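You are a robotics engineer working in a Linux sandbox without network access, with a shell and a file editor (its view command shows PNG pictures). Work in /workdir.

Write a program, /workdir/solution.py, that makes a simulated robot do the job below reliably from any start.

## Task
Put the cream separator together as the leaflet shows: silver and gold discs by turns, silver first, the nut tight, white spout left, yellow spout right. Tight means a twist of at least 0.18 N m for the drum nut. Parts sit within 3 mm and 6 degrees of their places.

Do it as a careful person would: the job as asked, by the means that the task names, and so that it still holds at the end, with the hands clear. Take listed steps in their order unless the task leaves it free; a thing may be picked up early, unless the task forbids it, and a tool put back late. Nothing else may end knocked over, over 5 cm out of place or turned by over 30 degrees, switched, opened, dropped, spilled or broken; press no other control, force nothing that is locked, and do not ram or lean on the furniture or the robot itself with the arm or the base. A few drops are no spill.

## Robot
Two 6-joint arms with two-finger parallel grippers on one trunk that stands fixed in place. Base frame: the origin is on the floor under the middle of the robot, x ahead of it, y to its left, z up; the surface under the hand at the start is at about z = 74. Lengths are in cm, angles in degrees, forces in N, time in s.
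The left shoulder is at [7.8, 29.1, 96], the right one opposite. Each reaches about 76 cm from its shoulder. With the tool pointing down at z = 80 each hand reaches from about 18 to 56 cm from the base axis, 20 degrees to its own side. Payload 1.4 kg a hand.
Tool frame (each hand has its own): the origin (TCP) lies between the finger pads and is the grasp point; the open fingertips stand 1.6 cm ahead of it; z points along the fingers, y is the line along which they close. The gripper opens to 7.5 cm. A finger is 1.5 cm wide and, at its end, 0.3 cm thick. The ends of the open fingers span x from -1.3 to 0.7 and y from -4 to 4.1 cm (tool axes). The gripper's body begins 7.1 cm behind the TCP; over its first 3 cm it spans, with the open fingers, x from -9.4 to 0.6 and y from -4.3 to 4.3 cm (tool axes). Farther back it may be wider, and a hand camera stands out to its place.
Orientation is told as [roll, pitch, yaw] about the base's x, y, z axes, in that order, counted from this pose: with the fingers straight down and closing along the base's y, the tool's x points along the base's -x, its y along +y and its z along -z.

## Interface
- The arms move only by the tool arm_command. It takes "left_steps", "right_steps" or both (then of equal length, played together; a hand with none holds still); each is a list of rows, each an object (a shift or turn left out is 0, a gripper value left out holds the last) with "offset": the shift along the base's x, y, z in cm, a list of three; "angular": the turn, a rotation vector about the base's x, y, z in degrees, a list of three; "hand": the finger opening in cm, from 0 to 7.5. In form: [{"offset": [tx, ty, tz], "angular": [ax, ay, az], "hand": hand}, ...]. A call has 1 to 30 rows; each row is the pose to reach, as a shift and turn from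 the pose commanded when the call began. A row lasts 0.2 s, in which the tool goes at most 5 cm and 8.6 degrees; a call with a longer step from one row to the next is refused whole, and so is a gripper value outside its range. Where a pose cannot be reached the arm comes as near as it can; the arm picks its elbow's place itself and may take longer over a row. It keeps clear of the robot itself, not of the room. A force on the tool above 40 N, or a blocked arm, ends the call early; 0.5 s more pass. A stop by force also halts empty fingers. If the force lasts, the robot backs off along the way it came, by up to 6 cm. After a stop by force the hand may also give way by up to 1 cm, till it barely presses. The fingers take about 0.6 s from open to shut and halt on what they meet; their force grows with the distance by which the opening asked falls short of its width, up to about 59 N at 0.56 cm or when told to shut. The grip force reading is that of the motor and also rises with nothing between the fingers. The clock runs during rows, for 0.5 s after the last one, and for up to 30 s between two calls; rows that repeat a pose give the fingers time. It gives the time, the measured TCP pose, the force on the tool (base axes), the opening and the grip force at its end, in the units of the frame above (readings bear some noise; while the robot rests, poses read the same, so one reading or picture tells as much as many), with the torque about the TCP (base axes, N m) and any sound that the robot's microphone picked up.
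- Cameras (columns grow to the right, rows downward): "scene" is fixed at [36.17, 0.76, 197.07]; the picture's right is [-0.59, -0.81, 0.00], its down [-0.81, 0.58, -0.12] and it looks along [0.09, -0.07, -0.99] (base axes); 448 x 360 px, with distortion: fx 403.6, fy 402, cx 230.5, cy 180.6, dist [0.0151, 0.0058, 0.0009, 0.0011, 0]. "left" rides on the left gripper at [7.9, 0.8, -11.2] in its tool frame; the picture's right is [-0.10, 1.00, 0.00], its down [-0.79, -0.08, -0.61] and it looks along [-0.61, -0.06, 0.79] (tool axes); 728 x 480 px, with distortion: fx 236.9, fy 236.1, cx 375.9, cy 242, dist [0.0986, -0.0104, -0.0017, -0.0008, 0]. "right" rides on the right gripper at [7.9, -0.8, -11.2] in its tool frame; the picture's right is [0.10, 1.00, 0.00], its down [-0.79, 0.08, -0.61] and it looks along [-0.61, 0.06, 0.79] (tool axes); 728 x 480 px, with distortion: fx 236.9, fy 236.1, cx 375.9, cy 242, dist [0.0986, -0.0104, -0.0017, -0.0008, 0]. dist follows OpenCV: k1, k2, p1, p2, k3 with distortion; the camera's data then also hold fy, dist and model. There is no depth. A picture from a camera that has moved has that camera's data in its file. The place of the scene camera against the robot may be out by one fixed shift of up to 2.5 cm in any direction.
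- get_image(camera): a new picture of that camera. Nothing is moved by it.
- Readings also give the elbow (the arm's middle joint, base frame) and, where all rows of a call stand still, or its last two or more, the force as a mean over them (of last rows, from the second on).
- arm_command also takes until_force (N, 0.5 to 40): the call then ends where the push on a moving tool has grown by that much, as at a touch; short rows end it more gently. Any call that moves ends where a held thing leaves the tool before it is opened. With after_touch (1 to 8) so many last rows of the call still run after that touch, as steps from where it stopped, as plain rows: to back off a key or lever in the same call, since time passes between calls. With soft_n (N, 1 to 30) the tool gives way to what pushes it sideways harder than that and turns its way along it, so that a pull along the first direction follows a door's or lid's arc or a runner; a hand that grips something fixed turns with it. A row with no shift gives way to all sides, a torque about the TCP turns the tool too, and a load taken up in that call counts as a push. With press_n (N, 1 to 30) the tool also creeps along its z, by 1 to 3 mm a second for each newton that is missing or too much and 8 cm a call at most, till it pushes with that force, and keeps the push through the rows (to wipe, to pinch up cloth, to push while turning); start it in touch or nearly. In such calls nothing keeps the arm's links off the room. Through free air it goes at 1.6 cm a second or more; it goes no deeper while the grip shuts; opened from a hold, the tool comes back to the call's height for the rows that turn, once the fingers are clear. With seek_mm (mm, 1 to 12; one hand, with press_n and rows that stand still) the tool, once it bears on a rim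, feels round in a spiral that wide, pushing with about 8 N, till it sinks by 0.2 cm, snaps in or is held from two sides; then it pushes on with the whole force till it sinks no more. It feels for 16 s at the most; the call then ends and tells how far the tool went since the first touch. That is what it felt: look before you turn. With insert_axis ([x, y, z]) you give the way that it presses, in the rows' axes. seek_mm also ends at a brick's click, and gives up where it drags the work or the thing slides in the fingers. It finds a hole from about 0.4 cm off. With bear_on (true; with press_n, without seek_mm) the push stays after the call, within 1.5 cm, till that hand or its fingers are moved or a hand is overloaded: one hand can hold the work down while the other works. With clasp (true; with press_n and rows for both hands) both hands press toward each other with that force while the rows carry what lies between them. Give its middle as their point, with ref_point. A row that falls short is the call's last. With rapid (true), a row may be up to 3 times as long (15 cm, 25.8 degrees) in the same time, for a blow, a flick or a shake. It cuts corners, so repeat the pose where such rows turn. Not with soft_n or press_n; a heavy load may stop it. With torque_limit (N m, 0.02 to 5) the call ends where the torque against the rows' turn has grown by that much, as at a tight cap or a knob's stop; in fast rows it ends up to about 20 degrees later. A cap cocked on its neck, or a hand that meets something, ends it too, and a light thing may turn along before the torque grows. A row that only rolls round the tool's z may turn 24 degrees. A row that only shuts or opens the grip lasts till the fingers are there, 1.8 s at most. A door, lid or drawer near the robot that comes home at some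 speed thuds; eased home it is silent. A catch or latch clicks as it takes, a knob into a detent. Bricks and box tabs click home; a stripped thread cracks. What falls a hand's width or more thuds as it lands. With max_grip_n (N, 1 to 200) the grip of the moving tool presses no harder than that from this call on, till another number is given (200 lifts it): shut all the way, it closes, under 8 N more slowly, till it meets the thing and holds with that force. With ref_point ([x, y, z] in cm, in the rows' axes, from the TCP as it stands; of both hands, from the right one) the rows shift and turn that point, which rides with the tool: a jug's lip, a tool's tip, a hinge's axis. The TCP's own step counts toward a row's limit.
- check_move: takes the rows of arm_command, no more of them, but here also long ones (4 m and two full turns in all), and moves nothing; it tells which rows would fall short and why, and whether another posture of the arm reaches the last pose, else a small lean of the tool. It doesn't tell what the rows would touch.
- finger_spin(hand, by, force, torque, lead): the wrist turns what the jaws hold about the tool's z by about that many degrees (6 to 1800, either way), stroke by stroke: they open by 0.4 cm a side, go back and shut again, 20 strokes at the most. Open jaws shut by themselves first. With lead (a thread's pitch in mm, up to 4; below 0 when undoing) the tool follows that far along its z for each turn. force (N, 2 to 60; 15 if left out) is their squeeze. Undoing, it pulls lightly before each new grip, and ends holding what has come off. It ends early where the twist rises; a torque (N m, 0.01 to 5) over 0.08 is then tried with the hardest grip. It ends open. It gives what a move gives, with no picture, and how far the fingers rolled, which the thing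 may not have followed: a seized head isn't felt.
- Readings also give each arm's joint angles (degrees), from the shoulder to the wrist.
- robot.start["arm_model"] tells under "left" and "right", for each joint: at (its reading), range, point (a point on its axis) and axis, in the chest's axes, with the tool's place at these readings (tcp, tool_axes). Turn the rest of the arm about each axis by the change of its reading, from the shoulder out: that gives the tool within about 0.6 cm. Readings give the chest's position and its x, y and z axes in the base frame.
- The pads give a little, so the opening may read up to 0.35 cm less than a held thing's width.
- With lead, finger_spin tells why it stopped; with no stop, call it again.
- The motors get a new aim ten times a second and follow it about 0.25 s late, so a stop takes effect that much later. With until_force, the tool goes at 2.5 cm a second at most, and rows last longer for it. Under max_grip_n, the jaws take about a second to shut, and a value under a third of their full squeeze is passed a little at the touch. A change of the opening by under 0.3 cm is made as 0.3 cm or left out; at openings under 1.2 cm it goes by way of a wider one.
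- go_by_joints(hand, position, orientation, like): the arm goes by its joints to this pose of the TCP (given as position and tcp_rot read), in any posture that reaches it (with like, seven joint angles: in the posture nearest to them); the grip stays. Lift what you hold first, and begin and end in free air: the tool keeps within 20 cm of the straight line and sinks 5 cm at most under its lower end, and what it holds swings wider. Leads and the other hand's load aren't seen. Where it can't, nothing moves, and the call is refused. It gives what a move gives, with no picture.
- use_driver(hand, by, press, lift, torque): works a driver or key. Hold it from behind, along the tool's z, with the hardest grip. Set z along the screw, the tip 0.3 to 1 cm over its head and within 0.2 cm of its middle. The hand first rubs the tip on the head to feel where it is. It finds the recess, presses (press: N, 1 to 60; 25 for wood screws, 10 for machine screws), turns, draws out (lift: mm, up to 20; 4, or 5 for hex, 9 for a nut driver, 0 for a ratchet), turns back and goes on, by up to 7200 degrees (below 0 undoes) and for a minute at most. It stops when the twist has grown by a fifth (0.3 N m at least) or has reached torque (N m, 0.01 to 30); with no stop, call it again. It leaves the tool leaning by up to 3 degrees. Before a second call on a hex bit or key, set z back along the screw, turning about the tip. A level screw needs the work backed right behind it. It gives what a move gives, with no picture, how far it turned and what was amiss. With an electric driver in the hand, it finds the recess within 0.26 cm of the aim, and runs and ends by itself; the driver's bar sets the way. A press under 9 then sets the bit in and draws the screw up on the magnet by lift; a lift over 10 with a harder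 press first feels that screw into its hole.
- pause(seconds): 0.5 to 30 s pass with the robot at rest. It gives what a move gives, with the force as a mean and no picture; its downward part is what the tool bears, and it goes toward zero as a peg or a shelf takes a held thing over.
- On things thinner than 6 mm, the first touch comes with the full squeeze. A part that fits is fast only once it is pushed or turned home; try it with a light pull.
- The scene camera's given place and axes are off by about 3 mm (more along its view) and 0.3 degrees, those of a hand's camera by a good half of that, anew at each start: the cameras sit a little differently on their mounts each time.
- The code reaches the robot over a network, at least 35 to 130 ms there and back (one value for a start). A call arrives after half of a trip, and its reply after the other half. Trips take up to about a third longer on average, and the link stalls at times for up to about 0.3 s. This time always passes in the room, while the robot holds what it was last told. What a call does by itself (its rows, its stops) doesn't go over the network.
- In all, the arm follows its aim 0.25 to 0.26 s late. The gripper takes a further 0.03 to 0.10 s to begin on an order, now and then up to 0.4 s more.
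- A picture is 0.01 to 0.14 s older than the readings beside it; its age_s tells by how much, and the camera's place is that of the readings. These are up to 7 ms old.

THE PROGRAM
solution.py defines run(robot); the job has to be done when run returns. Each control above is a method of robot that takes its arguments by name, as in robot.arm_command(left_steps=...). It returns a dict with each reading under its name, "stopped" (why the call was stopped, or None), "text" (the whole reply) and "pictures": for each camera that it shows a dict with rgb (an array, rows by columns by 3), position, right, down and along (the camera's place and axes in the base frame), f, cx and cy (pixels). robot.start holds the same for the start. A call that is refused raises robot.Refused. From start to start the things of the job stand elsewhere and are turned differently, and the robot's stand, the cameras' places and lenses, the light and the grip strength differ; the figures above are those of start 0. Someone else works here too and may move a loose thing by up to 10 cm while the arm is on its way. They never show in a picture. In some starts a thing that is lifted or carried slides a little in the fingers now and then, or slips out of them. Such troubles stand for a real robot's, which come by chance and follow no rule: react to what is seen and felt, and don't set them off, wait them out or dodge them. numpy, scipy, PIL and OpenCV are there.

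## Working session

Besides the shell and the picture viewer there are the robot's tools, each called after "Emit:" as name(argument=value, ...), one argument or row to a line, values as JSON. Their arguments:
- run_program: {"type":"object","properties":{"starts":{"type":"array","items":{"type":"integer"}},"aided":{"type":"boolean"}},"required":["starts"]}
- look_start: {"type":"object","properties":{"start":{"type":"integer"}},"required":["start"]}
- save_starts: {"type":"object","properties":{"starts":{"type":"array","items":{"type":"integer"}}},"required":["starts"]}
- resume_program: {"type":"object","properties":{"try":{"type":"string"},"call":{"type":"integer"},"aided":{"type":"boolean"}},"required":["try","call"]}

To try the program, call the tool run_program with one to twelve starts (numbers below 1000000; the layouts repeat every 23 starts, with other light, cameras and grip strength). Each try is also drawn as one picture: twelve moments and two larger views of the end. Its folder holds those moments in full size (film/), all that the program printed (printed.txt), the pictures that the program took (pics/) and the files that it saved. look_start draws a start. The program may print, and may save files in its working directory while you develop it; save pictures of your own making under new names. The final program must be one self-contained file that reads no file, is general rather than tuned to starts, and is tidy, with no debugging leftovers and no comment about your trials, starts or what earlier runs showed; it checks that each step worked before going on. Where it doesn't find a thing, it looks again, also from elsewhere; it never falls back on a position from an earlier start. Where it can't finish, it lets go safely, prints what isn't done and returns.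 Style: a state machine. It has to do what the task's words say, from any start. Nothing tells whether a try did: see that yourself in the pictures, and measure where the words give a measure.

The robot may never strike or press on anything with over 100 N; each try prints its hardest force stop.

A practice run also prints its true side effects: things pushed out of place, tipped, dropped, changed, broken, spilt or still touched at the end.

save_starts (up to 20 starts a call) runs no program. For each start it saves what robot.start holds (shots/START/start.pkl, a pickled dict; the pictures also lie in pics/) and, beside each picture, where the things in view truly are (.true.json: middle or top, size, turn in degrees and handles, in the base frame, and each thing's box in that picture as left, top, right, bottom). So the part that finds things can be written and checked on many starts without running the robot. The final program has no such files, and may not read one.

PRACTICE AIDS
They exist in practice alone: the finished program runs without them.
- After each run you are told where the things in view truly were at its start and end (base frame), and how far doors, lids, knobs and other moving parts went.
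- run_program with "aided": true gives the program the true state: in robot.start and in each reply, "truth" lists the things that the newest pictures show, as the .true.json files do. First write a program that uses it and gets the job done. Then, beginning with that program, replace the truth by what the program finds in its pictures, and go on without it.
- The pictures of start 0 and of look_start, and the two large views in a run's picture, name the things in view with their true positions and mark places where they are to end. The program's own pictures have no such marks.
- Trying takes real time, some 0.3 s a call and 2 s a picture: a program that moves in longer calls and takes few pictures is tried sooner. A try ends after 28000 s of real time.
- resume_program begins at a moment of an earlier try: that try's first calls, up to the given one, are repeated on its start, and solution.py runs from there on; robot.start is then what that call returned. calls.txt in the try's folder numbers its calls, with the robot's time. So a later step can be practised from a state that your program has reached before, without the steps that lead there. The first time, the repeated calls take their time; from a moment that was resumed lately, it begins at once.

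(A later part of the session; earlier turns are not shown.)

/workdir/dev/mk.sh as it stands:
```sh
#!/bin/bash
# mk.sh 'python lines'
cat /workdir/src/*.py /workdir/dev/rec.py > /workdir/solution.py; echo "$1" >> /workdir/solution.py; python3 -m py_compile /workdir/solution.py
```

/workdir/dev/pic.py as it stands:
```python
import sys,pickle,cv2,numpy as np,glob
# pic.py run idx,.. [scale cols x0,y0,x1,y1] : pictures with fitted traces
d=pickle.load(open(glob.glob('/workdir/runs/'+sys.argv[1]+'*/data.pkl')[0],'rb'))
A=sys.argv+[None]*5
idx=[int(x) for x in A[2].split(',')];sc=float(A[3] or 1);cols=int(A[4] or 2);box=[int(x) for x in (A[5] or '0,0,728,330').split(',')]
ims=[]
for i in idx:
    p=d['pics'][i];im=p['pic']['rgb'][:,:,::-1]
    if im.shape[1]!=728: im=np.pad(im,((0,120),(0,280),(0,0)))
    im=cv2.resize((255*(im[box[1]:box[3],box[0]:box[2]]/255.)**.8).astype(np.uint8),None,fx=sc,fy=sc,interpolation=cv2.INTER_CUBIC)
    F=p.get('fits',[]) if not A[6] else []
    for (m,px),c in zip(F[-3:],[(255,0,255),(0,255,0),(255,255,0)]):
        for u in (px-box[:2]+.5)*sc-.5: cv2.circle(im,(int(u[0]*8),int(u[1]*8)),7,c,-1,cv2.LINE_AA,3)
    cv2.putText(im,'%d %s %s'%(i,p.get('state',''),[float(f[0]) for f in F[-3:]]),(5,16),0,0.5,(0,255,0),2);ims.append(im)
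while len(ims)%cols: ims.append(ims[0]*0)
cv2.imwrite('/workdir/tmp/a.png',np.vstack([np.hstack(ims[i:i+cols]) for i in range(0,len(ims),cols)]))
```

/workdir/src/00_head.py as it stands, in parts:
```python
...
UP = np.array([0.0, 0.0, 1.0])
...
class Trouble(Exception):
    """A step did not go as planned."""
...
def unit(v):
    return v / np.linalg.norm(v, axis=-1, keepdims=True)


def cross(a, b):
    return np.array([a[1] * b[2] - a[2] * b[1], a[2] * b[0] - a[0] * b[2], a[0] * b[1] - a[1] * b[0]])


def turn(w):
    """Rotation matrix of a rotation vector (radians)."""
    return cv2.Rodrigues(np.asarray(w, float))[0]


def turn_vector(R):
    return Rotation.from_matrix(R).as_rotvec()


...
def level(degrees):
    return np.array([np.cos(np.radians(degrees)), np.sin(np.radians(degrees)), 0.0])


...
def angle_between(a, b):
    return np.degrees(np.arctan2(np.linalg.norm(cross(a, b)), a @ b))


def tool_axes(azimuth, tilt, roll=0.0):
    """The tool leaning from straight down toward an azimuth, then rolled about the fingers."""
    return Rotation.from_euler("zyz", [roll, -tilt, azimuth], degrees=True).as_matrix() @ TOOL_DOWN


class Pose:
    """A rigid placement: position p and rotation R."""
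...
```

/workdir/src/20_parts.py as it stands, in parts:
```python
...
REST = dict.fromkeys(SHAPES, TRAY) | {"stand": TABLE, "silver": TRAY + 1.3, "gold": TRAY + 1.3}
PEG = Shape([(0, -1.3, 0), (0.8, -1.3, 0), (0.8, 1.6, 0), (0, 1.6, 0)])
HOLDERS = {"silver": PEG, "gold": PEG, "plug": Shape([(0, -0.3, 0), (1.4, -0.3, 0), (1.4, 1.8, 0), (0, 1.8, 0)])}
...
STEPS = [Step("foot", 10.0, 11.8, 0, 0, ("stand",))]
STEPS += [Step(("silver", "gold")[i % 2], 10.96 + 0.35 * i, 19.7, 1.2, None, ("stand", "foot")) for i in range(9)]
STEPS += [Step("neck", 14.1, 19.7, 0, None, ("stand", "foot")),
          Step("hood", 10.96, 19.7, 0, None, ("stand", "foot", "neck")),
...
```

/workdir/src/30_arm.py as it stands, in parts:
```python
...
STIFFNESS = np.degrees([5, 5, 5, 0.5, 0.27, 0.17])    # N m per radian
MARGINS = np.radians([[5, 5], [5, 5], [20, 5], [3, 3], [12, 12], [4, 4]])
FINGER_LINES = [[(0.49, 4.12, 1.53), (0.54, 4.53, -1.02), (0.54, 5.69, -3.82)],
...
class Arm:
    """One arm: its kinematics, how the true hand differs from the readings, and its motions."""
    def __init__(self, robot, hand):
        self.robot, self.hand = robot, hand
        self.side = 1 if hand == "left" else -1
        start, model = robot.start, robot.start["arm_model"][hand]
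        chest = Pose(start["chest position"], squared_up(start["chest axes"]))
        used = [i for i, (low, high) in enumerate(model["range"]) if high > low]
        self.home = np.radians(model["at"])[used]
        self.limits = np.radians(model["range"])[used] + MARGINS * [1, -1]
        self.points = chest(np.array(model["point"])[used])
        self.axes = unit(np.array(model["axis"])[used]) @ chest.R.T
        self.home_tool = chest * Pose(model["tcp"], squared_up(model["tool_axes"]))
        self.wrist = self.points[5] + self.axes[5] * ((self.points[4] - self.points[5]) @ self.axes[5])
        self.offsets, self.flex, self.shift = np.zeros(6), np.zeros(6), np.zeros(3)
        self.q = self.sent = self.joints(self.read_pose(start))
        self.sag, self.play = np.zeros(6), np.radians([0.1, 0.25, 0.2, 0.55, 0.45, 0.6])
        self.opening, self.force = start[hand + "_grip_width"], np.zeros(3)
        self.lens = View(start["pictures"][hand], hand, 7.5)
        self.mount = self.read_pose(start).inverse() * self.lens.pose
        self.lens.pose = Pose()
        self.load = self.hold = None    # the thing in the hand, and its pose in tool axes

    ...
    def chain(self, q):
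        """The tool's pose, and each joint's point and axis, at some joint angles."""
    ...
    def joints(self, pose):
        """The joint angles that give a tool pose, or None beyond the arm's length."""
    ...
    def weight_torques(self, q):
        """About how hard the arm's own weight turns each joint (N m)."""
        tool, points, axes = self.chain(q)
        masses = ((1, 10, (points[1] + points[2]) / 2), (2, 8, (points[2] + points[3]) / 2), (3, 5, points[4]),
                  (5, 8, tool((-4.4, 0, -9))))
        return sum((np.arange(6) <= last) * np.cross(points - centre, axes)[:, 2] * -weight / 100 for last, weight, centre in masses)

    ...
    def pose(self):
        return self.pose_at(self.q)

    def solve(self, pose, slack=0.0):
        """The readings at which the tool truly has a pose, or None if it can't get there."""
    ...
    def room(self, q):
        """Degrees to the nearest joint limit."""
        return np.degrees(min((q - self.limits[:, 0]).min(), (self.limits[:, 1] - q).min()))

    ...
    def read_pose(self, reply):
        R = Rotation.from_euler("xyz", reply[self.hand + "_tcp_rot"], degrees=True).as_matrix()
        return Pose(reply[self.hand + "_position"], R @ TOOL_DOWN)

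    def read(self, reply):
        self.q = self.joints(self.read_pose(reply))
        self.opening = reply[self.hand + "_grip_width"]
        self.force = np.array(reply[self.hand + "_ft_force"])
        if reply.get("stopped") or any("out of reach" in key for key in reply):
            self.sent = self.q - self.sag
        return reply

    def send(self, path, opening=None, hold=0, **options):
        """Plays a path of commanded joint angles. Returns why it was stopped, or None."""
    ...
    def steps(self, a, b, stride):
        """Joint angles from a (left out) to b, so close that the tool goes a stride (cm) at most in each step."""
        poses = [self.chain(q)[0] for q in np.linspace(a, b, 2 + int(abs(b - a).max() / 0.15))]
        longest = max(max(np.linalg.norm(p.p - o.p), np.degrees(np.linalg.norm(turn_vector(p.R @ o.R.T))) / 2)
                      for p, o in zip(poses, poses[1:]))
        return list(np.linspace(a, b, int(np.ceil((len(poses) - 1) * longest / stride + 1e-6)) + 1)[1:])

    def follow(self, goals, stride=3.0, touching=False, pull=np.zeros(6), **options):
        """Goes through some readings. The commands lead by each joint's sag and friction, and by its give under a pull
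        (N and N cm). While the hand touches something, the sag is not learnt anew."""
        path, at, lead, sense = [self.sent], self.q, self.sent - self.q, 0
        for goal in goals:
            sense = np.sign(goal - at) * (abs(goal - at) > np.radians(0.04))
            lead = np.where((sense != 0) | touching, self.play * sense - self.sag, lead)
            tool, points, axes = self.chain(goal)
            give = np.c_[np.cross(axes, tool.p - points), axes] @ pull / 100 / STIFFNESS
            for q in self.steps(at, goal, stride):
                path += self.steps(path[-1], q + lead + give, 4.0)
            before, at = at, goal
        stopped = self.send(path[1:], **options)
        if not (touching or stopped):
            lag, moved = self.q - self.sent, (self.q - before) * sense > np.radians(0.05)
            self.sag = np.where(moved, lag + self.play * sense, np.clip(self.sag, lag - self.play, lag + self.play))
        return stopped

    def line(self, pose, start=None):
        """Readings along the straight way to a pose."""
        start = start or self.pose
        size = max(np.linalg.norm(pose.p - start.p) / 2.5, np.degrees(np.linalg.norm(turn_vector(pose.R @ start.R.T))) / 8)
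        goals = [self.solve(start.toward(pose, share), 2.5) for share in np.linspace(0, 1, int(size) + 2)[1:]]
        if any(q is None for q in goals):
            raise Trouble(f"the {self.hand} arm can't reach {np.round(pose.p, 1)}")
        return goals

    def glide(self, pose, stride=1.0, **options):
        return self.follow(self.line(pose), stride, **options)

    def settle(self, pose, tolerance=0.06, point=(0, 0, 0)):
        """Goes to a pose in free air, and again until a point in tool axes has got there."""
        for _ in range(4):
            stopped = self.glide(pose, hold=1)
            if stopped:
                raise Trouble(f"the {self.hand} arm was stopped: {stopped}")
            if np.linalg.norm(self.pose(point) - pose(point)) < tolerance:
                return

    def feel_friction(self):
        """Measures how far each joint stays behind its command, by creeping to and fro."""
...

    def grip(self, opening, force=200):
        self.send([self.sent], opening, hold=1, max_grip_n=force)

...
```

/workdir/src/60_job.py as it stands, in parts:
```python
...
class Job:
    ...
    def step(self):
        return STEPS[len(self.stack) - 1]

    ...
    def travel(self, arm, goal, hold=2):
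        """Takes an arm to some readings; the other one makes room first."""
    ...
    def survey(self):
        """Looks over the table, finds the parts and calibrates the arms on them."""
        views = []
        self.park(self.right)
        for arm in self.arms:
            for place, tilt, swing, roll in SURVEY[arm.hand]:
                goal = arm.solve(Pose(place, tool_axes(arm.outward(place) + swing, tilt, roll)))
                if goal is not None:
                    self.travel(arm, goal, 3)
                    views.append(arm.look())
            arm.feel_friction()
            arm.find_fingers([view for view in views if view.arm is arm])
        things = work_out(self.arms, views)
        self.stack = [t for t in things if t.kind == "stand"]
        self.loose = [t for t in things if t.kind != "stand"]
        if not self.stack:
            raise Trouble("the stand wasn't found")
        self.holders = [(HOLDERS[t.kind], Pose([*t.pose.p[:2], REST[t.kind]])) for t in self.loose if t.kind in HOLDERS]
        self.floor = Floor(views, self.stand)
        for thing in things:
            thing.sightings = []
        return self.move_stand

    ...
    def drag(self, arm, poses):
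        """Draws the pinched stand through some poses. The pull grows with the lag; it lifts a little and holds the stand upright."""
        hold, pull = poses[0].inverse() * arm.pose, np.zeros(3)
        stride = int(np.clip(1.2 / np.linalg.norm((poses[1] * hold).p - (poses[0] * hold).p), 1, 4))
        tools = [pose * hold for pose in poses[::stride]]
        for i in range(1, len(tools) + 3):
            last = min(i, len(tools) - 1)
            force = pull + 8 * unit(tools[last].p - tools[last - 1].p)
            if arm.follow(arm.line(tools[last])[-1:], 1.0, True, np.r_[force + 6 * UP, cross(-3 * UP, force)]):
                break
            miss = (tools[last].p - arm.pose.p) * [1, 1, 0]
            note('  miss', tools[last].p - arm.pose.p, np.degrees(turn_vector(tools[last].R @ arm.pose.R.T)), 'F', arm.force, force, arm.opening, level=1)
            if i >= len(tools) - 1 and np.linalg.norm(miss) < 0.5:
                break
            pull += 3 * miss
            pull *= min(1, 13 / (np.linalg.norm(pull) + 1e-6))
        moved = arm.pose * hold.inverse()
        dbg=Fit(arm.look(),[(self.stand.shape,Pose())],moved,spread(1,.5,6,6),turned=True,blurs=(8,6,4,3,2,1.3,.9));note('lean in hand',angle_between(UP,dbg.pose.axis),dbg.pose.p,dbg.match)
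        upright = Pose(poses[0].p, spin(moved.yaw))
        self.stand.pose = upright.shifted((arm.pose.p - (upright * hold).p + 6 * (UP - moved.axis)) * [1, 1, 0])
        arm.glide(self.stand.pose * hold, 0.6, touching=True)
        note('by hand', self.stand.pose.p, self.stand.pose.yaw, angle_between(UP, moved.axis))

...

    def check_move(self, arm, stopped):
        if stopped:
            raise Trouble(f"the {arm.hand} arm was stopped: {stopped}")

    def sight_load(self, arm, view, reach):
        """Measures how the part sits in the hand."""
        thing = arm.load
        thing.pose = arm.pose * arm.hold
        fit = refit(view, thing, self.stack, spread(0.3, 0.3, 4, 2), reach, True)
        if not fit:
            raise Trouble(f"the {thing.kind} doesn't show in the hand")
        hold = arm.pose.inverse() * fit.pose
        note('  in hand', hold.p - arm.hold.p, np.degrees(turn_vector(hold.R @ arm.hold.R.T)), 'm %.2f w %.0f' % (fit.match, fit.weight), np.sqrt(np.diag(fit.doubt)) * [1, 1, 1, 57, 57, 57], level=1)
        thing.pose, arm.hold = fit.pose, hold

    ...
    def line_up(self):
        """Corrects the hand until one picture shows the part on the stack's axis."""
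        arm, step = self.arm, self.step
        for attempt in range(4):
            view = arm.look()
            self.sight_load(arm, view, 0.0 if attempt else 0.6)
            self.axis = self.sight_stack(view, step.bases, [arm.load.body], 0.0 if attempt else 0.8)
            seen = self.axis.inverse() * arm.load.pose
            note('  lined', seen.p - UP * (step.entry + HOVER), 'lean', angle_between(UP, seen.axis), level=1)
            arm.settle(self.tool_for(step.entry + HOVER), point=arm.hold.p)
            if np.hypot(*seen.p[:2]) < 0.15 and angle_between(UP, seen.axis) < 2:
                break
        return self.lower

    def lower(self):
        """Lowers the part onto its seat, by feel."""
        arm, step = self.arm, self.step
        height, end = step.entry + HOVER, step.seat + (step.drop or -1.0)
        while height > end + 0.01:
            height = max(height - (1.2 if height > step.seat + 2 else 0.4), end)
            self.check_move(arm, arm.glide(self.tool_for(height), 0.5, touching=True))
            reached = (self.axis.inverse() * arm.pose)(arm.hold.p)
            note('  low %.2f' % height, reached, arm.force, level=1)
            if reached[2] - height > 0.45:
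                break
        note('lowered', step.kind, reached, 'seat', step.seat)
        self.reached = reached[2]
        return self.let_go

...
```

```bash
cd /workdir; cat runs/015_start0/log.txt; python3 - <<'EOF'
import pickle
d=pickle.load(open('/workdir/runs/015_start0/data.pkl','rb'))
print(d['log'][3][2]['text']); print(d['log'][3][2].keys())
EOF
```

```text
303 q [51.04 43.36 51.42 66.61 91.39 -0.31]
303 weak [ 0.55 -0.69  0.47]
325 plain
 [[ 0.   -0.03 -0.   -0.88  1.51 -1.08 -0.21 -0.21]
 [-0.06  0.02 -0.   -0.68  1.11 -0.89 -0.21 -0.21]
 [-0.12 -0.14 -0.03 -0.52  1.1  -0.64 -0.22 -0.24]
 [-0.18 -0.1  -0.03 -0.37  0.8  -0.49 -0.22 -0.24]
 [-0.24 -0.05 -0.04 -0.2   0.47 -0.32 -0.22 -0.25]
 [-0.3  -0.1   0.02 -0.05  0.29 -0.1  -0.2  -0.2 ]
 [-0.36 -0.26 -0.07  0.14  0.27  0.13 -0.22 -0.28]
 [-0.42 -0.32 -0.04  0.29  0.17  0.28 -0.21 -0.25]
 [-0.48 -0.31 -0.04  0.32  0.06  0.36 -0.21 -0.25]
 [-0.54 -0.31 -0.03  0.31  0.06  0.38 -0.21 -0.25]
 [-0.6  -0.28 -0.04  0.38 -0.13  0.49 -0.21 -0.25]
 [-0.6  -0.28 -0.04  0.38 -0.13  0.49 -0.21 -0.25]
 [-0.54 -0.33 -0.04  0.2   0.23  0.32 -0.21 -0.25]
 [-0.48 -0.39 -0.06  0.05  0.58  0.13 -0.19 -0.17]
 [-0.42 -0.34 -0.02 -0.15  0.83 -0.13 -0.21 -0.23]
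 [-0.36 -0.15 -0.06 -0.25  0.62 -0.23 -0.23 -0.27]
 [-0.3  -0.21 -0.06 -0.59  1.26 -0.63 -0.23 -0.27]
 [-0.24  0.1  -0.06 -0.45  0.58 -0.59 -0.23 -0.27]
 [-0.18  0.05 -0.06 -0.75  1.18 -0.98 -0.2  -0.17]
 [-0.12  0.15 -0.   -0.69  1.03 -1.1  -0.21 -0.21]
 [-0.06  0.2   0.06 -0.52  0.68 -0.91 -0.09 -0.15]
 [-0.    0.19 -0.03 -0.62  0.8  -0.93 -0.22 -0.24]]
347 dither
 [[ 0.    0.2   0.01 -0.39  0.43 -0.69 -0.21 -0.2 ]
 [-0.06  0.2  -0.   -0.08 -0.12 -0.26 -0.18 -0.12]
 [-0.12 -0.11 -0.01 -0.05  0.33 -0.14 -0.18 -0.13]
 [-0.18 -0.04  0.    0.2  -0.15  0.09 -0.17 -0.11]
 [-0.24  0.01 -0.03  0.39 -0.52  0.27 -0.15 -0.05]
 [-0.3  -0.36  0.11  0.32  0.12  0.41 -0.11  0.08]
 [-0.36 -0.05 -0.07  0.2  -0.06  0.01 -0.13  0.01]
 [-0.42 -0.2  -0.04  0.41 -0.16  0.31 -0.12  0.04]
 [-0.48  0.07 -0.03  0.74 -1.12  0.62 -0.12  0.04]
 [-0.54 -0.15  0.04  0.7  -0.74  0.69 -0.13  0.01]
 [-0.6  -0.3   0.06  0.45 -0.28  0.68 -0.12  0.04]
 [-0.6   0.16  0.01  0.49 -0.92  0.39 -0.11  0.08]
 [-0.54 -0.2  -0.06  0.03  0.36 -0.03 -0.23  0.02]
 [-0.48 -0.1  -0.09 -0.02  0.24 -0.06 -0.24 -0.01]
 [-0.42  0.22 -0.01  0.04 -0.3  -0.19 -0.22  0.06]
 [-0.36  0.21 -0.07 -0.06 -0.22 -0.17 -0.2   0.1 ]
 [-0.3   0.06 -0.08 -0.    0.   -0.15 -0.21  0.09]
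 [-0.24 -0.06 -0.06 -0.22  0.55 -0.37 -0.23  0.02]
 [-0.18  0.03 -0.05 -0.42  0.74 -0.67 -0.2   0.12]
 [-0.12  0.17 -0.1  -0.52  0.64 -0.76 -0.21  0.08]
 [-0.06  0.16  0.02 -0.37  0.4  -0.58 -0.11  0.1 ]
 [-0.    0.19  0.06 -0.18  0.21 -0.58 -0.13  0.03]]
369 dither1
 [[ 0.    0.13  0.09 -0.06  0.06 -0.35 -0.08  0.16]
 [-0.06 -0.17 -0.12 -0.02  0.47 -0.2  -0.19  0.15]
 [-0.12 -0.03 -0.06  0.28 -0.25  0.12 -0.2   0.11]
 [-0.18  0.03 -0.03  0.49 -0.65  0.31 -0.19  0.14]
 [-0.24 -0.33  0.03  0.29  0.19  0.28 -0.07  0.19]
 [-0.3  -0.07  0.01  0.24 -0.2   0.21 -0.18  0.18]
 [-0.36 -0.4   0.03  0.02  0.65  0.08 -0.07  0.2 ]
 [-0.42 -0.24 -0.05  0.23  0.09  0.23 -0.2   0.12]
 [-0.48 -0.14 -0.    0.55 -0.56  0.57 -0.18  0.17]
 [-0.54 -0.37  0.01  0.35  0.19  0.32 -0.08  0.18]
 [-0.6  -0.2  -0.11  0.43 -0.16  0.29 -0.19  0.16]
 [-0.6  -0.15 -0.01  0.38 -0.21  0.28 -0.19  0.16]
 [-0.54 -0.41 -0.04 -0.08  0.92 -0.18 -0.19  0.13]
 [-0.48  0.11 -0.    0.02 -0.11 -0.16 -0.15  0.26]
 [-0.42  0.21 -0.08 -0.13  0.02 -0.44 -0.17  0.19]
 [-0.36  0.26  0.06  0.22 -0.58 -0.08 -0.06  0.23]
 [-0.3   0.14 -0.12 -0.08 -0.   -0.26 -0.19  0.15]
 [-0.24  0.14 -0.07 -0.07 -0.01 -0.26 -0.2   0.11]
 [-0.18  0.14 -0.08 -0.05 -0.01 -0.29 -0.21  0.09]
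 [-0.12  0.05 -0.15  0.01  0.04 -0.2  -0.2   0.12]
 [-0.06  0.03 -0.11 -0.09  0.21 -0.26 -0.18  0.16]
 [-0.    0.35  0.06 -0.05 -0.36 -0.34 -0.06  0.22]]
time: 454.2
left_position: [36.77, -7.33, 94.75]
left_tcp_rot: [1.5, -18.2, -51.4]
left_ft_force: [1.2, -0.3, 0.6]
left_torque: [-0.01, 0.04, -0.01]
left_grip_width: 5.49
left_gripper_force: 20.3
left_joint angles: [51.0, 43.3, 0.0, 51.9, 66.6, 91.4, -0.4]
left_elbow: [18.59, 14.42, 115.18]
right_position: [28.0, -43.38, 102.37]
right_tcp_rot: [-0.2, -1.8, -31.8]
right_ft_force: [0.4, -1.1, -0.1]
right_torque: [0.05, -0.01, 0.05]
right_grip_width: 3.04
right_gripper_force: 0.0
right_joint angles: [-31.2, 5.5, 0.0, 88.6, 84.1, 90.2, 0.5]
right_elbow: [9.9, -32.31, 122.3]
left joints allow a turn about the tool's z of: [120.0, -120.0]
chest position: [-0.01, 0.01, 96.0]
chest axes: [[1.0, 0.0, 0.0], [0.0, 1.0, 0.0], [0.0, 0.0, 1.0]]
dict_keys(['stopped', 'text', 'time', 'left_position', 'left_tcp_rot', 'left_ft_force', 'left_torque', 'left_grip_width', 'left_gripper_force', 'left_joint angles', 'left_elbow', 'right_position', 'right_tcp_rot', 'right_ft_force', 'right_torque', 'right_grip_width', 'right_gripper_force', 'right_joint angles', 'right_elbow', "left joints allow a turn about the tool's z of", 'chest position', 'chest axes'])
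```

```bash
cd /workdir; cat > tmp/k6.py <<'EOF'
exec(open('dev/lib.py').read())
np.set_printoptions(precision=3)
def rows_of(run,h):
    d=pickle.load(open('runs/'+run+'/data.pkl','rb'))
    class R: start=d['start']
    a=Arm(R,h);cmd=a.read_pose(d['start']);qp=a.q;out=[]
    for i,(n,k,r) in enumerate(d['log']):
        if n=='arm_command' and k.get(h+'_steps'):
            C=[a.joints(Pose(cmd.p+row.get('offset',[0,0,0]),turn(np.radians(row.get('angular',[0,0,0])))@cmd.R)) for row in k[h+'_steps']]
            c0=a.joints(cmd)
            row=k[h+'_steps'][-1];cmd=Pose(cmd.p+row.get('offset',[0,0,0]),turn(np.radians(row.get('angular',[0,0,0])))@cmd.R)
            q=a.joints(a.read_pose(r))
            if r.get('stopped') or any(c is None for c in C) or c0 is None: break
            C=np.array([c0]+C)
            # last monotonic travel of each joint
            tr=np.zeros(6)
            for j in range(6):
                dd=np.diff(C[:,j]);dd=dd[abs(dd)>1e-5]
                for x in dd[::-1]:
                    if tr[j]*x<0: break
                    tr[j]+=x
            hold=sum(abs(np.diff(C,axis=0)).max(1)[::-1].cumsum()<1e-6)
            out.append(dict(i=i+1,q=q,c=C[-1],tr=np.degrees(tr),dq=np.degrees(q-qp),tau=a.weight_torques(q),hold=hold,grip=r[h+'_gripper_force'],J=a.chain(q),last=np.degrees(C[-1-hold]-C[max(-2-hold,-len(C))])))
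            qp=q
    return out
if __name__=='__main__':
  for run in ['010_start0','010_start1','010_start2','010_start3','010_start4','011_start0','011_start11','013_start11','014_start0']:
    for h in('left','right'):
        try: O=[o for o in rows_of(run,h) if o['grip']<30]
        except Exception as e: print(run,e);continue
        s=run+' '+h[0]
        for j in range(6):
            S=[o for o in O if abs(o['tr'][j])>2.0 and o['hold']>=1]
            if len(S)<6: continue
            y=np.degrees([o['q'][j]-o['c'][j] for o in S]);sg=np.sign([o['tr'][j] for o in S]);t=np.array([o['tau'][j] for o in S])
            A=np.c_[np.ones(len(S)),-sg];x=np.linalg.lstsq(A,y,rcond=None)[0]
            s+=' | J%d n%d s%.2f p%.2f r%.2f'%(j+1,len(S),x[0],x[1],(y-A@x).std())
        print(s)
EOF
OMP_NUM_THREADS=1 python3 tmp/k6.py
```

```text
010_start0 l | J1 n9 s-0.04 p0.01 r0.06 | J3 n7 s0.03 p0.24 r0.24 | J4 n9 s0.03 p0.52 r0.22 | J6 n8 s0.02 p0.47 r0.11
010_start0 r | J1 n9 s-0.04 p-0.00 r0.11 | J2 n7 s-0.10 p0.15 r0.25 | J3 n7 s0.30 p0.02 r0.41 | J4 n9 s-0.14 p0.62 r0.32 | J5 n6 s-0.06 p0.36 r0.10 | J6 n8 s-0.02 p0.66 r0.10
010_start1 l | J1 n9 s-0.17 p-0.07 r0.08 | J3 n7 s0.05 p0.15 r0.28 | J4 n9 s-0.09 p0.58 r0.19 | J6 n9 s-0.14 p0.43 r0.17
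010_start1 r | J1 n9 s0.06 p0.02 r0.17 | J2 n7 s-0.12 p0.21 r0.08 | J3 n7 s0.13 p0.12 r0.30 | J4 n9 s0.12 p0.41 r0.21 | J6 n8 s0.05 p0.63 r0.18
010_start2 l | J1 n9 s-0.04 p-0.00 r0.03 | J2 n6 s-0.04 p0.17 r0.16 | J3 n7 s-0.03 p0.14 r0.22 | J4 n9 s0.04 p0.58 r0.22 | J6 n8 s0.00 p0.57 r0.09
010_start2 r | J1 n9 s0.03 p0.03 r0.08 | J2 n7 s-0.04 p0.18 r0.14 | J3 n8 s0.06 p0.07 r0.18 | J4 n9 s0.05 p0.63 r0.14 | J5 n6 s0.03 p0.32 r0.16 | J6 n7 s0.04 p0.47 r0.09
010_start3 l | J1 n9 s-0.01 p0.05 r0.08 | J2 n6 s0.06 p0.20 r0.09 | J3 n7 s0.13 p-0.03 r0.40 | J4 n9 s0.00 p0.40 r0.27 | J6 n8 s0.07 p0.47 r0.12
010_start3 r | J1 n9 s-0.05 p0.02 r0.15 | J2 n7 s0.17 p0.25 r0.22 | J3 n7 s-0.21 p0.03 r0.29 | J4 n9 s0.16 p0.50 r0.22 | J6 n8 s-0.03 p0.58 r0.14
010_start4 l | J1 n9 s-0.07 p-0.05 r0.13 | J3 n8 s0.12 p0.06 r0.26 | J4 n9 s-0.08 p0.59 r0.16 | J6 n9 s0.08 p0.41 r0.24
010_start4 r | J1 n9 s-0.07 p-0.08 r0.18 | J2 n7 s0.18 p0.24 r0.18 | J3 n7 s0.05 p0.12 r0.38 | J4 n9 s-0.16 p0.46 r0.29 | J5 n6 s-0.10 p0.22 r0.08 | J6 n8 s-0.12 p0.52 r0.13
011_start0 l | J1 n12 s-0.05 p0.02 r0.10 | J2 n9 s0.01 p0.24 r0.11 | J3 n12 s-0.10 p0.13 r0.19 | J4 n13 s0.05 p0.54 r0.18 | J5 n6 s-0.14 p0.53 r0.11 | J6 n13 s-0.03 p0.50 r0.11
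011_start0 r | J1 n84 s-0.09 p0.01 r0.17 | J2 n106 s-0.22 p0.18 r0.20 | J3 n102 s0.29 p0.19 r0.32 | J4 n89 s-0.13 p0.59 r0.26 | J5 n90 s0.00 p0.59 r0.18 | J6 n84 s-0.04 p0.62 r0.19
011_start11 l | J1 n45 s-0.02 p0.06 r0.13 | J2 n47 s-0.00 p0.29 r0.22 | J3 n53 s0.16 p0.14 r0.41 | J4 n82 s-0.04 p0.57 r0.32 | J5 n40 s-0.08 p0.65 r0.18 | J6 n45 s-0.01 p0.49 r0.13
011_start11 r | J1 n15 s-0.04 p-0.04 r0.16 | J2 n14 s-0.06 p0.23 r0.15 | J3 n15 s0.05 p0.10 r0.23 | J4 n21 s0.07 p0.57 r0.23 | J5 n13 s-0.00 p0.41 r0.14 | J6 n15 s0.06 p0.49 r0.21
013_start11 'left'
013_start11 'right'
014_start0 l | J1 n16 s0.05 p0.08 r0.12 | J2 n20 s0.03 p0.25 r0.27 | J3 n16 s-0.12 p0.17 r0.51 | J4 n38 s0.01 p0.61 r0.28 | J5 n9 s0.07 p0.49 r0.15 | J6 n16 s0.03 p0.54 r0.11
014_start0 r | J1 n27 s0.01 p0.04 r0.11 | J2 n24 s-0.02 p0.23 r0.17 | J3 n28 s0.02 p0.21 r0.32 | J4 n43 s0.09 p0.52 r0.29 | J5 n28 s0.04 p0.61 r0.15 | J6 n29 s-0.03 p0.65 r0.15
```

```bash
cd /workdir; cat > tmp/k7.py <<'EOF'
__name__='x'
exec(open('tmp/k6.py').read())
O=[]
for run in ['010_start0','010_start1','010_start2','010_start3','010_start4','010_start5','011_start0','011_start11','014_start0']:
    for h in('left','right'):
        O+=[dict(o,run=run+h[0]) for o in rows_of(run,h) if o['grip']<30]
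for j in range(6):
    S=[o for o in O if abs(o['tr'][j])>2.5]
    y=np.degrees([o['q'][j]-o['c'][j] for o in S]);sg=np.sign([o['tr'][j] for o in S]);t=np.array([o['tau'][j] for o in S])
    A=np.c_[np.ones(len(S)),t-t.mean(),-sg,-sg*(abs(t)-abs(t).mean())];w=np.ones(len(S))
    for _ in range(5):
        x=np.linalg.lstsq(A*w[:,None],y*w,rcond=None)[0];r=y-A@x;w=1/np.sqrt(1+(r/0.3)**2)
    print(j+1,len(S),'tau %.1f+-%.1f'%(t.mean(),t.std()),x,'r %.2f'%r.std())
play=np.array([.03,.24,.14,.55,.5,.55])
S=[o for o in O if (abs(o['tr'][1:4])>2).all()]
E=[]
for o in S:
    tool,pts,ax=o['J'];r=o['q']-o['c']+np.radians(play)*np.sign(o['tr']);r[[0,4,5]]=0
    d=np.cross(ax,tool.p-pts).T@r;u=unit((tool.p-pts[0])*[1,1,0]);E.append([d@u,d[2],np.degrees(r[1:4].sum()),o['hold']])
E=np.array(E);print(len(E),E.mean(0),E.std(0))
for h in range(4): print(h,(E[:,3]==h).sum(),E[E[:,3]==h].std(0))
EOF
OMP_NUM_THREADS=1 python3 tmp/k7.py
```

```text
1 337 tau 0.0+-0.0 [-0.024  0.     0.03   0.   ] r 0.16
2 381 tau 6.9+-1.8 [-0.044  0.022  0.255  0.03 ] r 0.22
3 368 tau 4.9+-0.3 [ 0.127 -0.104  0.141 -0.162] r 0.39
4 500 tau 0.6+-0.3 [-0.09   0.105  0.612  0.07 ] r 0.31
5 230 tau -0.0+-0.2 [0.009 0.464 0.507 0.186] r 0.18
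6 320 tau -0.0+-0.0 [ -0.022  79.949   0.558 280.987] r 0.21
314 [-0.028 -0.027 -0.023  1.774] [0.098 0.09  0.197 1.286]
0 91 [0.098 0.103 0.25  0.   ]
1 30 [0.08  0.062 0.122 0.   ]
2 52 [0.087 0.096 0.134 0.   ]
3 141 [0.096 0.082 0.175 0.   ]
```

```bash
cd /workdir; python3 - <<'EOF'
import re
p='src/30_arm.py';s=open(p).read()
s=s.replace("""MARGINS =""","""PLAY = np.radians([0.03, 0.27, 0.14, 0.6, 0.5, 0.55])    # how far friction keeps each joint behind its command
MARGINS =""")
s=s.replace("""        self.sag, self.play = np.zeros(6), np.radians([0.1, 0.25, 0.2, 0.55, 0.45, 0.6])
""","")
s=s.replace("self.sent = self.q - self.sag","self.sent = self.q")
a=s.index("    def follow(");b=s.index("    def line(")
s=s[:a]+'''    def follow(self, goals, stride=3.0, pull=np.zeros(6), **options):
        """Goes through some readings. The commands lead by each joint's friction, and by its give under the load and
        under a pull (N and N cm)."""
        path, at = [self.sent], self.q
        for goal in goals:
            tool, points, axes = self.chain(goal)
            torques = np.c_[np.cross(axes, tool.p - points), axes] @ pull
            if self.load:
                torques += np.cross(axes, (tool * self.hold)(self.load.shape.middle) - points)[:, 2] * WEIGHTS.get(self.load.kind, 0)
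            lead = PLAY * np.clip((goal - at) / np.radians(0.15), -1, 1) + torques / 100 / STIFFNESS
            for q in self.steps(at, goal, stride):
                path += self.steps(path[-1], q + lead, 4.0)
            at = goal
        return self.send(path[1:], **options)

'''+s[b:]
a=s.index("    def settle(");b=s.index("    def grip(")
s=s[:a]+'''    def move(self, pose, stride=1.0, **options):
        """Goes straight to a pose, where nothing ought to stop it."""
        stopped = self.glide(pose, stride, **options)
        if stopped:
            raise Trouble(f"the {self.hand} arm was stopped: {stopped}")

    def settle(self, pose, tolerance=0.15, point=(0, 0, 0)):
        """Goes to a pose in free air, and again until a point in tool axes has got there."""
        for _ in range(3):
            self.move(pose, hold=1)
            if np.linalg.norm((self.pose(point) - pose(point)) * [1, 1, 0.5]) < tolerance:
                return

'''+s[b:]
open(p,'w').write(s)
p='src/20_parts.py';s=open(p).read()
s=s.replace("10.96 + 0.35 * i","11.05 + 0.4 * i").replace('"neck", 14.1,','"neck", 14.65,')
s=s.replace("PEG = Shape","WEIGHTS = {}    # N\nPEG = Shape")
open(p,'w').write(s)
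p='src/60_job.py';s=open(p).read()
s=s.replace("            arm.feel_friction()\n","")
s=s.replace(", touching=True","").replace("1.0, True, np.r_","1.0, np.r_")
s=re.sub(r"self\.check_move\(arm, arm\.glide\((.*)\)\)\n",r"arm.move(\1)\n",s)
a=s.index("    def check_move");b=s.index("    def sight_load");s=s[:a]+s[b:]
s=s.replace("np.hypot(*seen.p[:2]) < 0.15 and angle_between(UP, seen.axis) < 2","np.hypot(*seen.p[:2]) < 0.3 and angle_between(UP, seen.axis) < 2.5")
s=s.replace("step.seat + (step.drop or -1.0)","step.seat + (step.drop or -0.7)")
s=s.replace("            if reached[2] - height > 0.45:","            if arm.force[2] > 6 or reached[2] - height > 0.8:")
open(p,'w').write(s)
EOF
grep -n "touching\|sag\|\.play" src/*.py
dev/mk.sh 'RESUME=("014_start0",359)
STOP=lambda j: len(j.stack)==13 and j.state.__name__=="choose"'
```

```text
(no output)
```

Emit:
resume_program(
  try="014_start0",
  call=359,
  aided=true,
)

```text
start 0: the program ran to its end; ended at 752 s after 169 calls; force stops 0; side effects: none; picture: runs/016_start0/film.png
truly, at the start (base frame, cm): cream separator stand middle [55.5, -7.3, 79.9], turned -55.0 degrees; drum foot middle [42.2, 14.5, 79.6], turned -104.0 degrees; silver cone disc middle [45.4, 33.7, 76.9], turned -89.0 degrees; gold cone disc middle [36.5, 42.2, 76.9], turned -89.0 degrees; silver cone disc middle [62.6, 14.8, 76.9], turned -89.0 degrees; gold cone disc middle [54.1, 33.9, 76.9], turned -89.0 degrees; silver cone disc middle [53.9, 42.6, 76.9], turned -89.0 degrees; gold cone disc middle [45.6, 25.0, 76.9], turned -89.0 degrees; silver cone disc middle [62.4, 23.8, 76.9], turned -89.0 degrees; gold cone disc middle [45.2, 42.4, 76.9], turned -89.0 degrees; silver cone disc middle [54.3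, 25.2, 76.9], turned -89.0 degrees; blue neck disc middle [31.0, 21.7, 76.0], turned -44.0 degrees; drum hood middle [53.1, 13.4, 78.4], turned 119.0 degrees; white milk spout middle [39.6, -48.8, 77.6], turned -90.0 degrees; yellow cream spout middle [51.7, -32.0, 77.1], turned -90.0 degrees; float chamber middle [70.2, -30.7, 76.8], turned -22.0 degrees
truly, at the end (base frame, cm): cream separator stand middle [39.9, -8.3, 79.9], turned -91.0 degrees; drum foot middle [36.9, -8.3, 88.8], turned -91.0 degrees; gold cone disc middle [36.9, -8.2, 86.3], turned -160.0 degrees; silver cone disc middle [36.9, -8.3, 89.1], turned -122.0 degrees; gold cone disc middle [36.9, -8.3, 88.7], turned -142.0 degrees; silver cone disc middle [36.9, -8.2, 87.5], turned -150.0 degrees; gold cone disc middle [36.9, -8.3, 87.1], turned -130.0 degrees; silver cone disc middle [36.9, -8.3, 88.3], turned -132.0 degrees; gold cone disc middle [36.9, -8.3, 87.9], turned -161.0 degrees; silver cone disc middle [36.9, -8.3, 86.7], turned -130.0 degrees; blue neck disc middle [31.0, 21.7, 76.0], turned -44.0 degrees; drum hood middle [53.1, 13.4, 78.4], turned 119.0 degrees; white milk spout middle [39.6, -48.8, 77.6], turned -90.0 degrees; yellow cream spout middle [51.7, -32.0, 77.1], turned -90.0 degrees; float chamber middle [70.2, -30.7, 76.8], turned -22.0 degrees; red float middle [40.6, -26.7, 76.1], turned -116.0 degrees
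pick gold left [45.66 25.21 76.1 ] tilt 20.00
lowered gold [-0.1  -0.02 13.43] seat 12.25
placed gold [-0.01  0.11 12.54] lean 1.1 yaw -40 m 0.71
pick silver left [53.96 42.87 76.11] tilt 20.00
lowered silver [-0.1  -0.08 13.72] seat 12.65
placed silver [-0.01  0.12 12.97] lean 1.2 yaw -60 m 0.71
pick gold left [45.28 42.69 76.11] tilt 20.00
lowered gold [-0.07 -0.09 14.07] seat 13.05
placed gold [-0.01  0.09 13.36] lean 1.2 yaw -70 m 0.74
pick silver left [62.52 23.99 76.  ] tilt 25.00
lowered silver [-0.07  0.01 14.6 ] seat 13.45
placed silver [-0.04  0.08 13.73] lean 0.8 yaw -40 m 0.70
pick gold left [54.16 34.15 76.1 ] tilt 20.00
lowered gold [-0.11 -0.01 14.81] seat 13.85
placed gold [-0.05  0.07 14.14] lean 1.7 yaw -50 m 0.65
pick silver left [62.73 14.95 75.99] tilt 30.00
lowered silver [-0.12 -0.12 15.42] seat 14.25
placed silver [-0.05  0.06 14.44] lean 0.6 yaw -30 m 0.69
pick neck left [31.23 21.89 74.78] tilt 20.00
pick: the fingers didn't get round the neck
calls 169 pics 38 cpu 11
```

```bash
cd /workdir; grep -E "at grip|lined|width" runs/016_start0/log.txt; tail -12 runs/016_start0/log.txt; python3 dev/pic.py 016_start0 34,35,36,37 1.3 2 150,0,600,330
```

```text
365   at grip [-0.2   0.07 -0.1 ] None
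366   width 5.58
371   lined [-0.2  -0.52  0.21] lean 0.67
373   lined [0.01 0.11 0.1 ] lean 0.16
390   at grip [-0.09 -0.08 -0.02] None
391   width 5.55
397   lined [-0.21 -0.25  0.07] lean 1.40
399   lined [ 0.02  0.05 -0.36] lean 0.14
418   at grip [-0.11 -0.12 -0.  ] None
419   width 5.55
425   lined [-0.25 -0.5   0.35] lean 1.21
429   lined [-0.13 -0.26 -0.13] lean 0.85
446   at grip [-0.26 -0.04 -0.12] None
447   width 5.55
453   lined [-0.07 -0.31  0.02] lean 0.26
456   lined [-0.18 -0.14 -0.13] lean 0.19
474   at grip [ 0.13 -0.08  0.09] None
475   width 5.49
481   lined [-0.12 -0.55  0.31] lean 2.26
483   lined [ 0.01 -0.12 -0.  ] lean 0.47
500   at grip [-0.2   0.04 -0.04] None
501   width 5.52
506   lined [-0.46 -0.17  0.08] lean 0.50
509   lined [-0.13  0.04 -0.15] lean 0.59
528   at grip [-2.57  0.71  2.9 ] None
516 lowered silver [-0.12 -0.12 15.42] seat 14.25
516 STATE let_go 10 pic 35
519 STATE check 11 pic 35
520   stack [-0.16 -0.18 -0.03] lean 0.5 m 0.55 w 331 [0.03 0.04 0.03]
520 placed silver [-0.05  0.06 14.44] lean 0.6 yaw -30 m 0.69
520 STATE choose 11 pic 36
520 pick neck left [31.23 21.89 74.78] tilt 20.00
520 STATE pick 11 pic 36
523   seen neck [0.26 0.06 0.21] m 0.77 lean 11.4
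527   seen neck [-0.   -0.11 -0.07] m 0.78 lean 11.3
528   at grip [-2.57  0.71  2.9 ] None
528 STATE recover 11 pic 38
```

View /workdir/tmp/a.png

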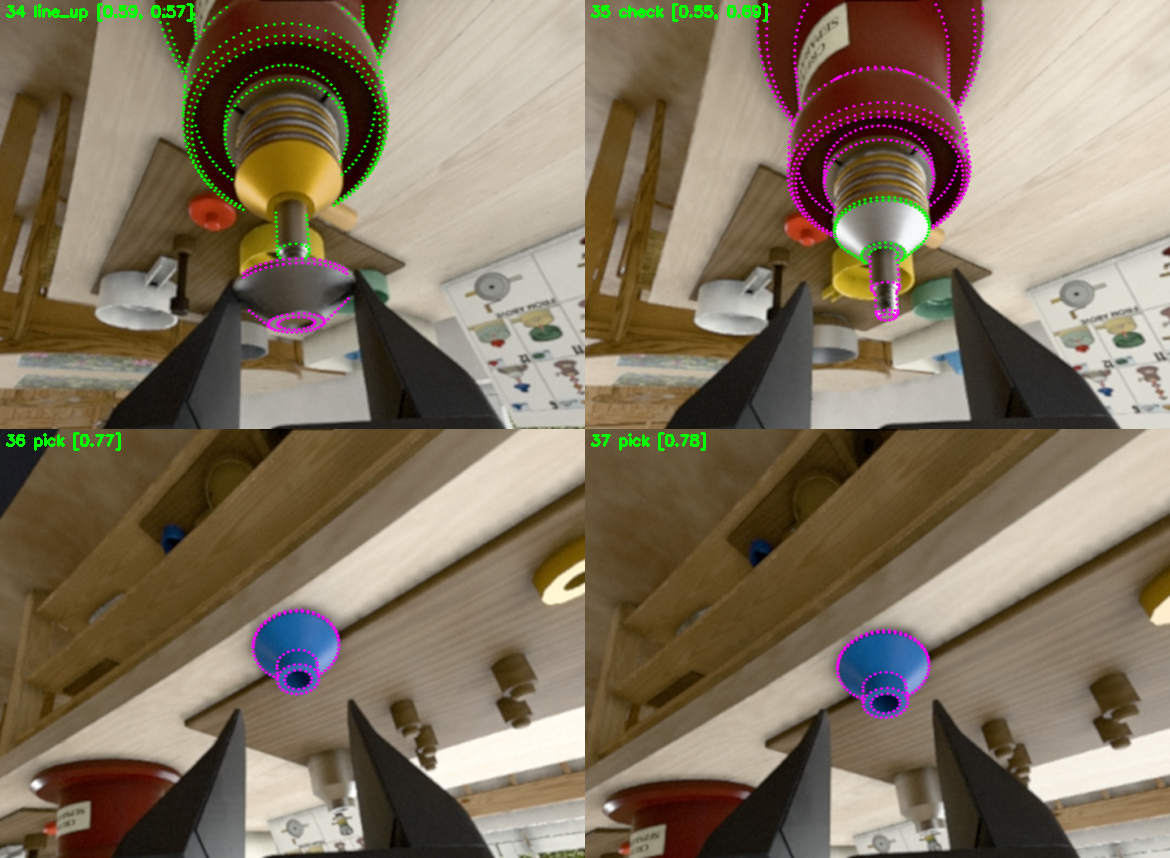

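```bash
cd /workdir; python3 - <<'EOF'
import pickle,numpy as np
d=pickle.load(open('/workdir/runs/016_start0/data.pkl','rb'))
for n,k,r in d['log'][-6:]:
    print(n,str(k)[:600]);print(r['text'][:420] if n=='arm_command' else '');print([x for x in r if 'left_' not in x and 'right_' not in x])
EOF
```

```text
get_image {'camera': 'left'}

['stopped', 'text', 'taken', 'truth']
arm_command {'left_steps': [{'offset': [0.32577634440471925, -0.3820657929940623, -0.7541167773659083], 'angular': [-0.5176633655514566, 0.41243477378125165, -0.5194560106482903]}, {'offset': [0.8029511155111493, -0.49300754851304873, -1.3821413002297191], 'angular': [-0.5896311223543638, 0.5038218221085758, -0.5121943658424188]}, {'offset': [1.3047692560009132, -0.6189468622086309, -1.9777044535609463], 'angular': [-0.6604039429797277, 0.5948641316256481, -0.5050446968481807]}, {'offset': [1.7842408934026501, -0.7306664536149583, -2.6059735643358266], 'angular': [-0.7321310152734107, 0.6849278481952625, 
time: 749.7
left_position: [27.89, 22.74, 80.39]
left_tcp_rot: [7.9, -26.9, -33.1]
left_ft_force: [-2.5, -1.3, 7.6]
left_torque: [0.54, 0.88, 0.23]
left_grip_width: 5.02
left_gripper_force: 0.0
left_joint angles: [22.3, -7.4, 0.0, 158.6, 1.0, 92.9, -9.7]
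left_elbow: [4.7, 30.5, 122.2]
left hand out of reach, approached as far as the arm can: row 4 (row 4: the arm would meet the robot's body; short by 1.0 cm and 0.0 d
['stopped', 'text', 'time', 'left hand out of reach, approached as far as the arm can', "left joints allow a turn about the tool's z of", 'chest position', 'chest axes', 'truth']
arm_command {'left_steps': [{'offset': [0.8381680212072666, -0.2911583931988595, -0.17023875345519457], 'angular': [-0.7062940658436418, -0.9050953109220328, -0.6563084015050119]}, {'offset': [1.4464284427817589, -0.3781450689119481, -0.3806359893383018], 'angular': [-1.0651959336019436, -1.4759310578744245, -0.6243769005896307]}, {'offset': [1.4464284427817589, -0.3781450689119481, -0.3806359893383018], 'angular': [-1.0651959336019436, -1.4759310578744245, -0.6243769005896307]}]}
time: 750.6
left_position: [27.89, 22.74, 80.39]
left_tcp_rot: [7.9, -26.9, -33.1]
left_ft_force: [-2.5, -1.6, 7.5]
left_torque: [0.46, 0.76, 0.24]
left_grip_width: 5.02
left_gripper_force: 0.2
left_joint angles: [22.3, -7.4, 0.0, 158.6, 1.1, 92.9, -9.7]
left_elbow: [4.7, 30.5, 122.2]
left hand out of reach, approached as far as the arm can: row 1 (row 1: the arm would meet the robot's body; short by 0.9 cm and 1.0 d
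['stopped', 'text', 'time', 'left hand out of reach, approached as far as the arm can', "left joints allow a turn about the tool's z of", 'chest position', 'chest axes', 'truth']
arm_command {'left_steps': [{'offset': [0.8381680212072666, -0.2911583931988595, -0.17023875345519457], 'angular': [-0.7062940658436418, -0.9050953109220328, -0.6563084015050119]}, {'offset': [1.4464284427817589, -0.3781450689119481, -0.3806359893383018], 'angular': [-1.0651959336019436, -1.4759310578744245, -0.6243769005896307]}, {'offset': [1.4464284427817589, -0.3781450689119481, -0.3806359893383018], 'angular': [-1.0651959336019436, -1.4759310578744245, -0.6243769005896307]}]}
time: 751.4
left_position: [27.89, 22.74, 80.39]
left_tcp_rot: [7.9, -26.9, -33.1]
left_ft_force: [-2.9, -1.1, 6.4]
left_torque: [0.45, 0.7, 0.27]
left_grip_width: 5.02
left_gripper_force: 0.1
left_joint angles: [22.3, -7.4, 0.0, 158.5, 1.1, 92.9, -9.7]
left_elbow: [4.7, 30.5, 122.2]
left hand out of reach, approached as far as the arm can: row 1 (row 1: the arm would meet the robot's body; short by 1.0 cm and 1.0 de
['stopped', 'text', 'time', 'left hand out of reach, approached as far as the arm can', "left joints allow a turn about the tool's z of", 'chest position', 'chest axes', 'truth']
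get_image {'camera': 'left'}

['stopped', 'text', 'taken', 'truth']
arm_command {'left_steps': [{'offset': [0.6700016175456938, -0.31983618799855407, -0.4326867262032721], 'angular': [-0.49878025192377484, -0.514722839065368, -0.6905065637536608]}, {'offset': [1.0978696932982643, -0.43844500711982093, -0.9135925418685105], 'angular': [-0.6584014400608783, -0.6892501012506548, -0.691416784610242]}, {'offset': [1.5096486906259905, -0.547097181329125, -1.4105451075033812], 'angular': [-0.8167319317498114, -0.8651203979758925, -0.6926862617719606]}, {'offset': [1.9531473946336462, -0.6747259638590215, -1.872077997798442], 'angular': [-0.9773212669958996, -1.039383746387419, -
time: 752.3
left_position: [27.89, 22.74, 80.39]
left_tcp_rot: [7.9, -26.9, -33.1]
left_ft_force: [-3.3, -1.4, 6.2]
left_torque: [0.42, 0.63, 0.23]
left_grip_width: 5.02
left_gripper_force: 0.1
left_joint angles: [22.3, -7.4, 0.0, 158.5, 1.1, 92.9, -9.7]
left_elbow: [4.7, 30.5, 122.2]
left hand out of reach, approached as far as the arm can: row 1 (row 1: the arm would meet the robot's body; short by 0.8 cm and 1.0 d
['stopped', 'text', 'time', 'left hand out of reach, approached as far as the arm can', "left joints allow a turn about the tool's z of", 'chest position', 'chest axes', 'truth']
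```

```bash
cd /workdir; cat > tmp/h2.py <<'EOF'
RESUME=("014_start0",359)
def HOOK(j):
    a=j.left
    def st():
        j.travel(a,a.solve(Pose((34,30,98),tool_axes(0,5))))
        rng=np.random.default_rng(0);out=[];o=a.chain(a.sent)[0]
        while len(out)<500:
            r=rng.uniform(10,36);az=rng.uniform(-85,50);z=rng.uniform(75,100)
            P=Pose(np.array([6,30,z])+r*level(az),tool_axes(az+rng.uniform(-30,30),rng.uniform(-25,45),rng.uniform(-60,60)))
            q=a.joints(P)
            if q is None or a.room(q)<-4 or P.p[0]<16: continue
            try: rep=REC.check_move(left_steps=[dict(offset=(P.p-o.p).tolist(),angular=np.degrees(turn_vector(P.R@o.R.T)).tolist())])['text']
            except REC.Refused as e: rep='REF '+str(e)
            out.append((q,rep))
        pickle.dump(out,open('cm.pkl','wb'));print(np.degrees(a.limits))
        from collections import Counter
        import re
        print(Counter(re.sub(r'[-\d.]+','',r)[:150] for q,r in out).most_common(8))
    j.state=st
EOF
dev/mk.sh "$(cat tmp/h2.py)"
```

```text
(no output)
```

Emit:
resume_program(
  try="014_start0",
  call=359,
)

```text
start 0: the program ran to its end; ended at 557 s after 501 calls; force stops 0; side effects: none; picture: runs/017_start0/film.png
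truly, at the start (base frame, cm): cream separator stand middle [55.5, -7.3, 79.9], turned -55.0 degrees; drum foot middle [42.2, 14.5, 79.6], turned -104.0 degrees; silver cone disc middle [45.4, 33.7, 76.9], turned -89.0 degrees; gold cone disc middle [36.5, 42.2, 76.9], turned -89.0 degrees; silver cone disc middle [62.6, 14.8, 76.9], turned -89.0 degrees; gold cone disc middle [54.1, 33.9, 76.9], turned -89.0 degrees; silver cone disc middle [53.9, 42.6, 76.9], turned -89.0 degrees; gold cone disc middle [45.6, 25.0, 76.9], turned -89.0 degrees; silver cone disc middle [62.4, 23.8, 76.9], turned -89.0 degrees; gold cone disc middle [45.2, 42.4, 76.9], turned -89.0 degrees; silver cone disc middle [54.3, 25.2, 76.9], turned -89.0 degrees; blue neck disc middle [31.0, 21.7, 76.0], turned -44.0 degrees; drum hood middle [53.1, 13.4, 78.4], turned 119.0 degrees; white milk spout middle [39.6, -48.8, 77.6], turned -90.0 degrees; yellow cream spout middle [51.7, -32.0, 77.1], turned -90.0 degrees; float chamber middle [70.2, -30.7, 76.8], turned -22.0 degrees
truly, at the end (base frame, cm): cream separator stand middle [39.9, -8.3, 79.9], turned -91.0 degrees; drum foot middle [36.9, -8.2, 88.8], turned -91.0 degrees; silver cone disc middle [36.9, -8.2, 85.9], turned -143.0 degrees; gold cone disc middle [36.9, -8.2, 86.3], turned -160.0 degrees; silver cone disc middle [62.6, 14.8, 76.9], turned -89.0 degrees; gold cone disc middle [54.1, 33.9, 76.9], turned -89.0 degrees; silver cone disc middle [53.9, 42.6, 76.9], turned -89.0 degrees; gold cone disc middle [45.6, 25.0, 76.9], turned -89.0 degrees; silver cone disc middle [62.4, 23.8, 76.9], turned -89.0 degrees; silver cone disc middle [37.0, -8.2, 86.7], turned -130.0 degrees; blue neck disc middle [31.0, 21.7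, 76.0], turned -44.0 degrees; drum hood middle [53.1, 13.4, 78.4], turned 119.0 degrees; white milk spout middle [39.6, -48.8, 77.6], turned -90.0 degrees; yellow cream spout middle [51.7, -32.0, 77.1], turned -90.0 degrees; float chamber middle [70.2, -30.7, 76.8], turned -22.0 degrees; red float middle [40.6, -26.7, 76.1], turned -116.0 degrees
[[-143.  168.]
 [ -83.  113.]
 [  22.  170.]
 [ -85.   85.]
 [  14.  166.]
 [-114.  114.]]
[('every row is in reach', 399), ("left hand would fall short: row  (row : the arm would meet the robot's body; short by  cm and  degrees; no clear posture reaches the last pose from he", 100), ("left hand would fall short: row  (row : the arm would meet the robot's body; short by  cm and  degrees; another posture of the arm reaches the last po", 1)]
calls 501 pics 0 cpu 1
```

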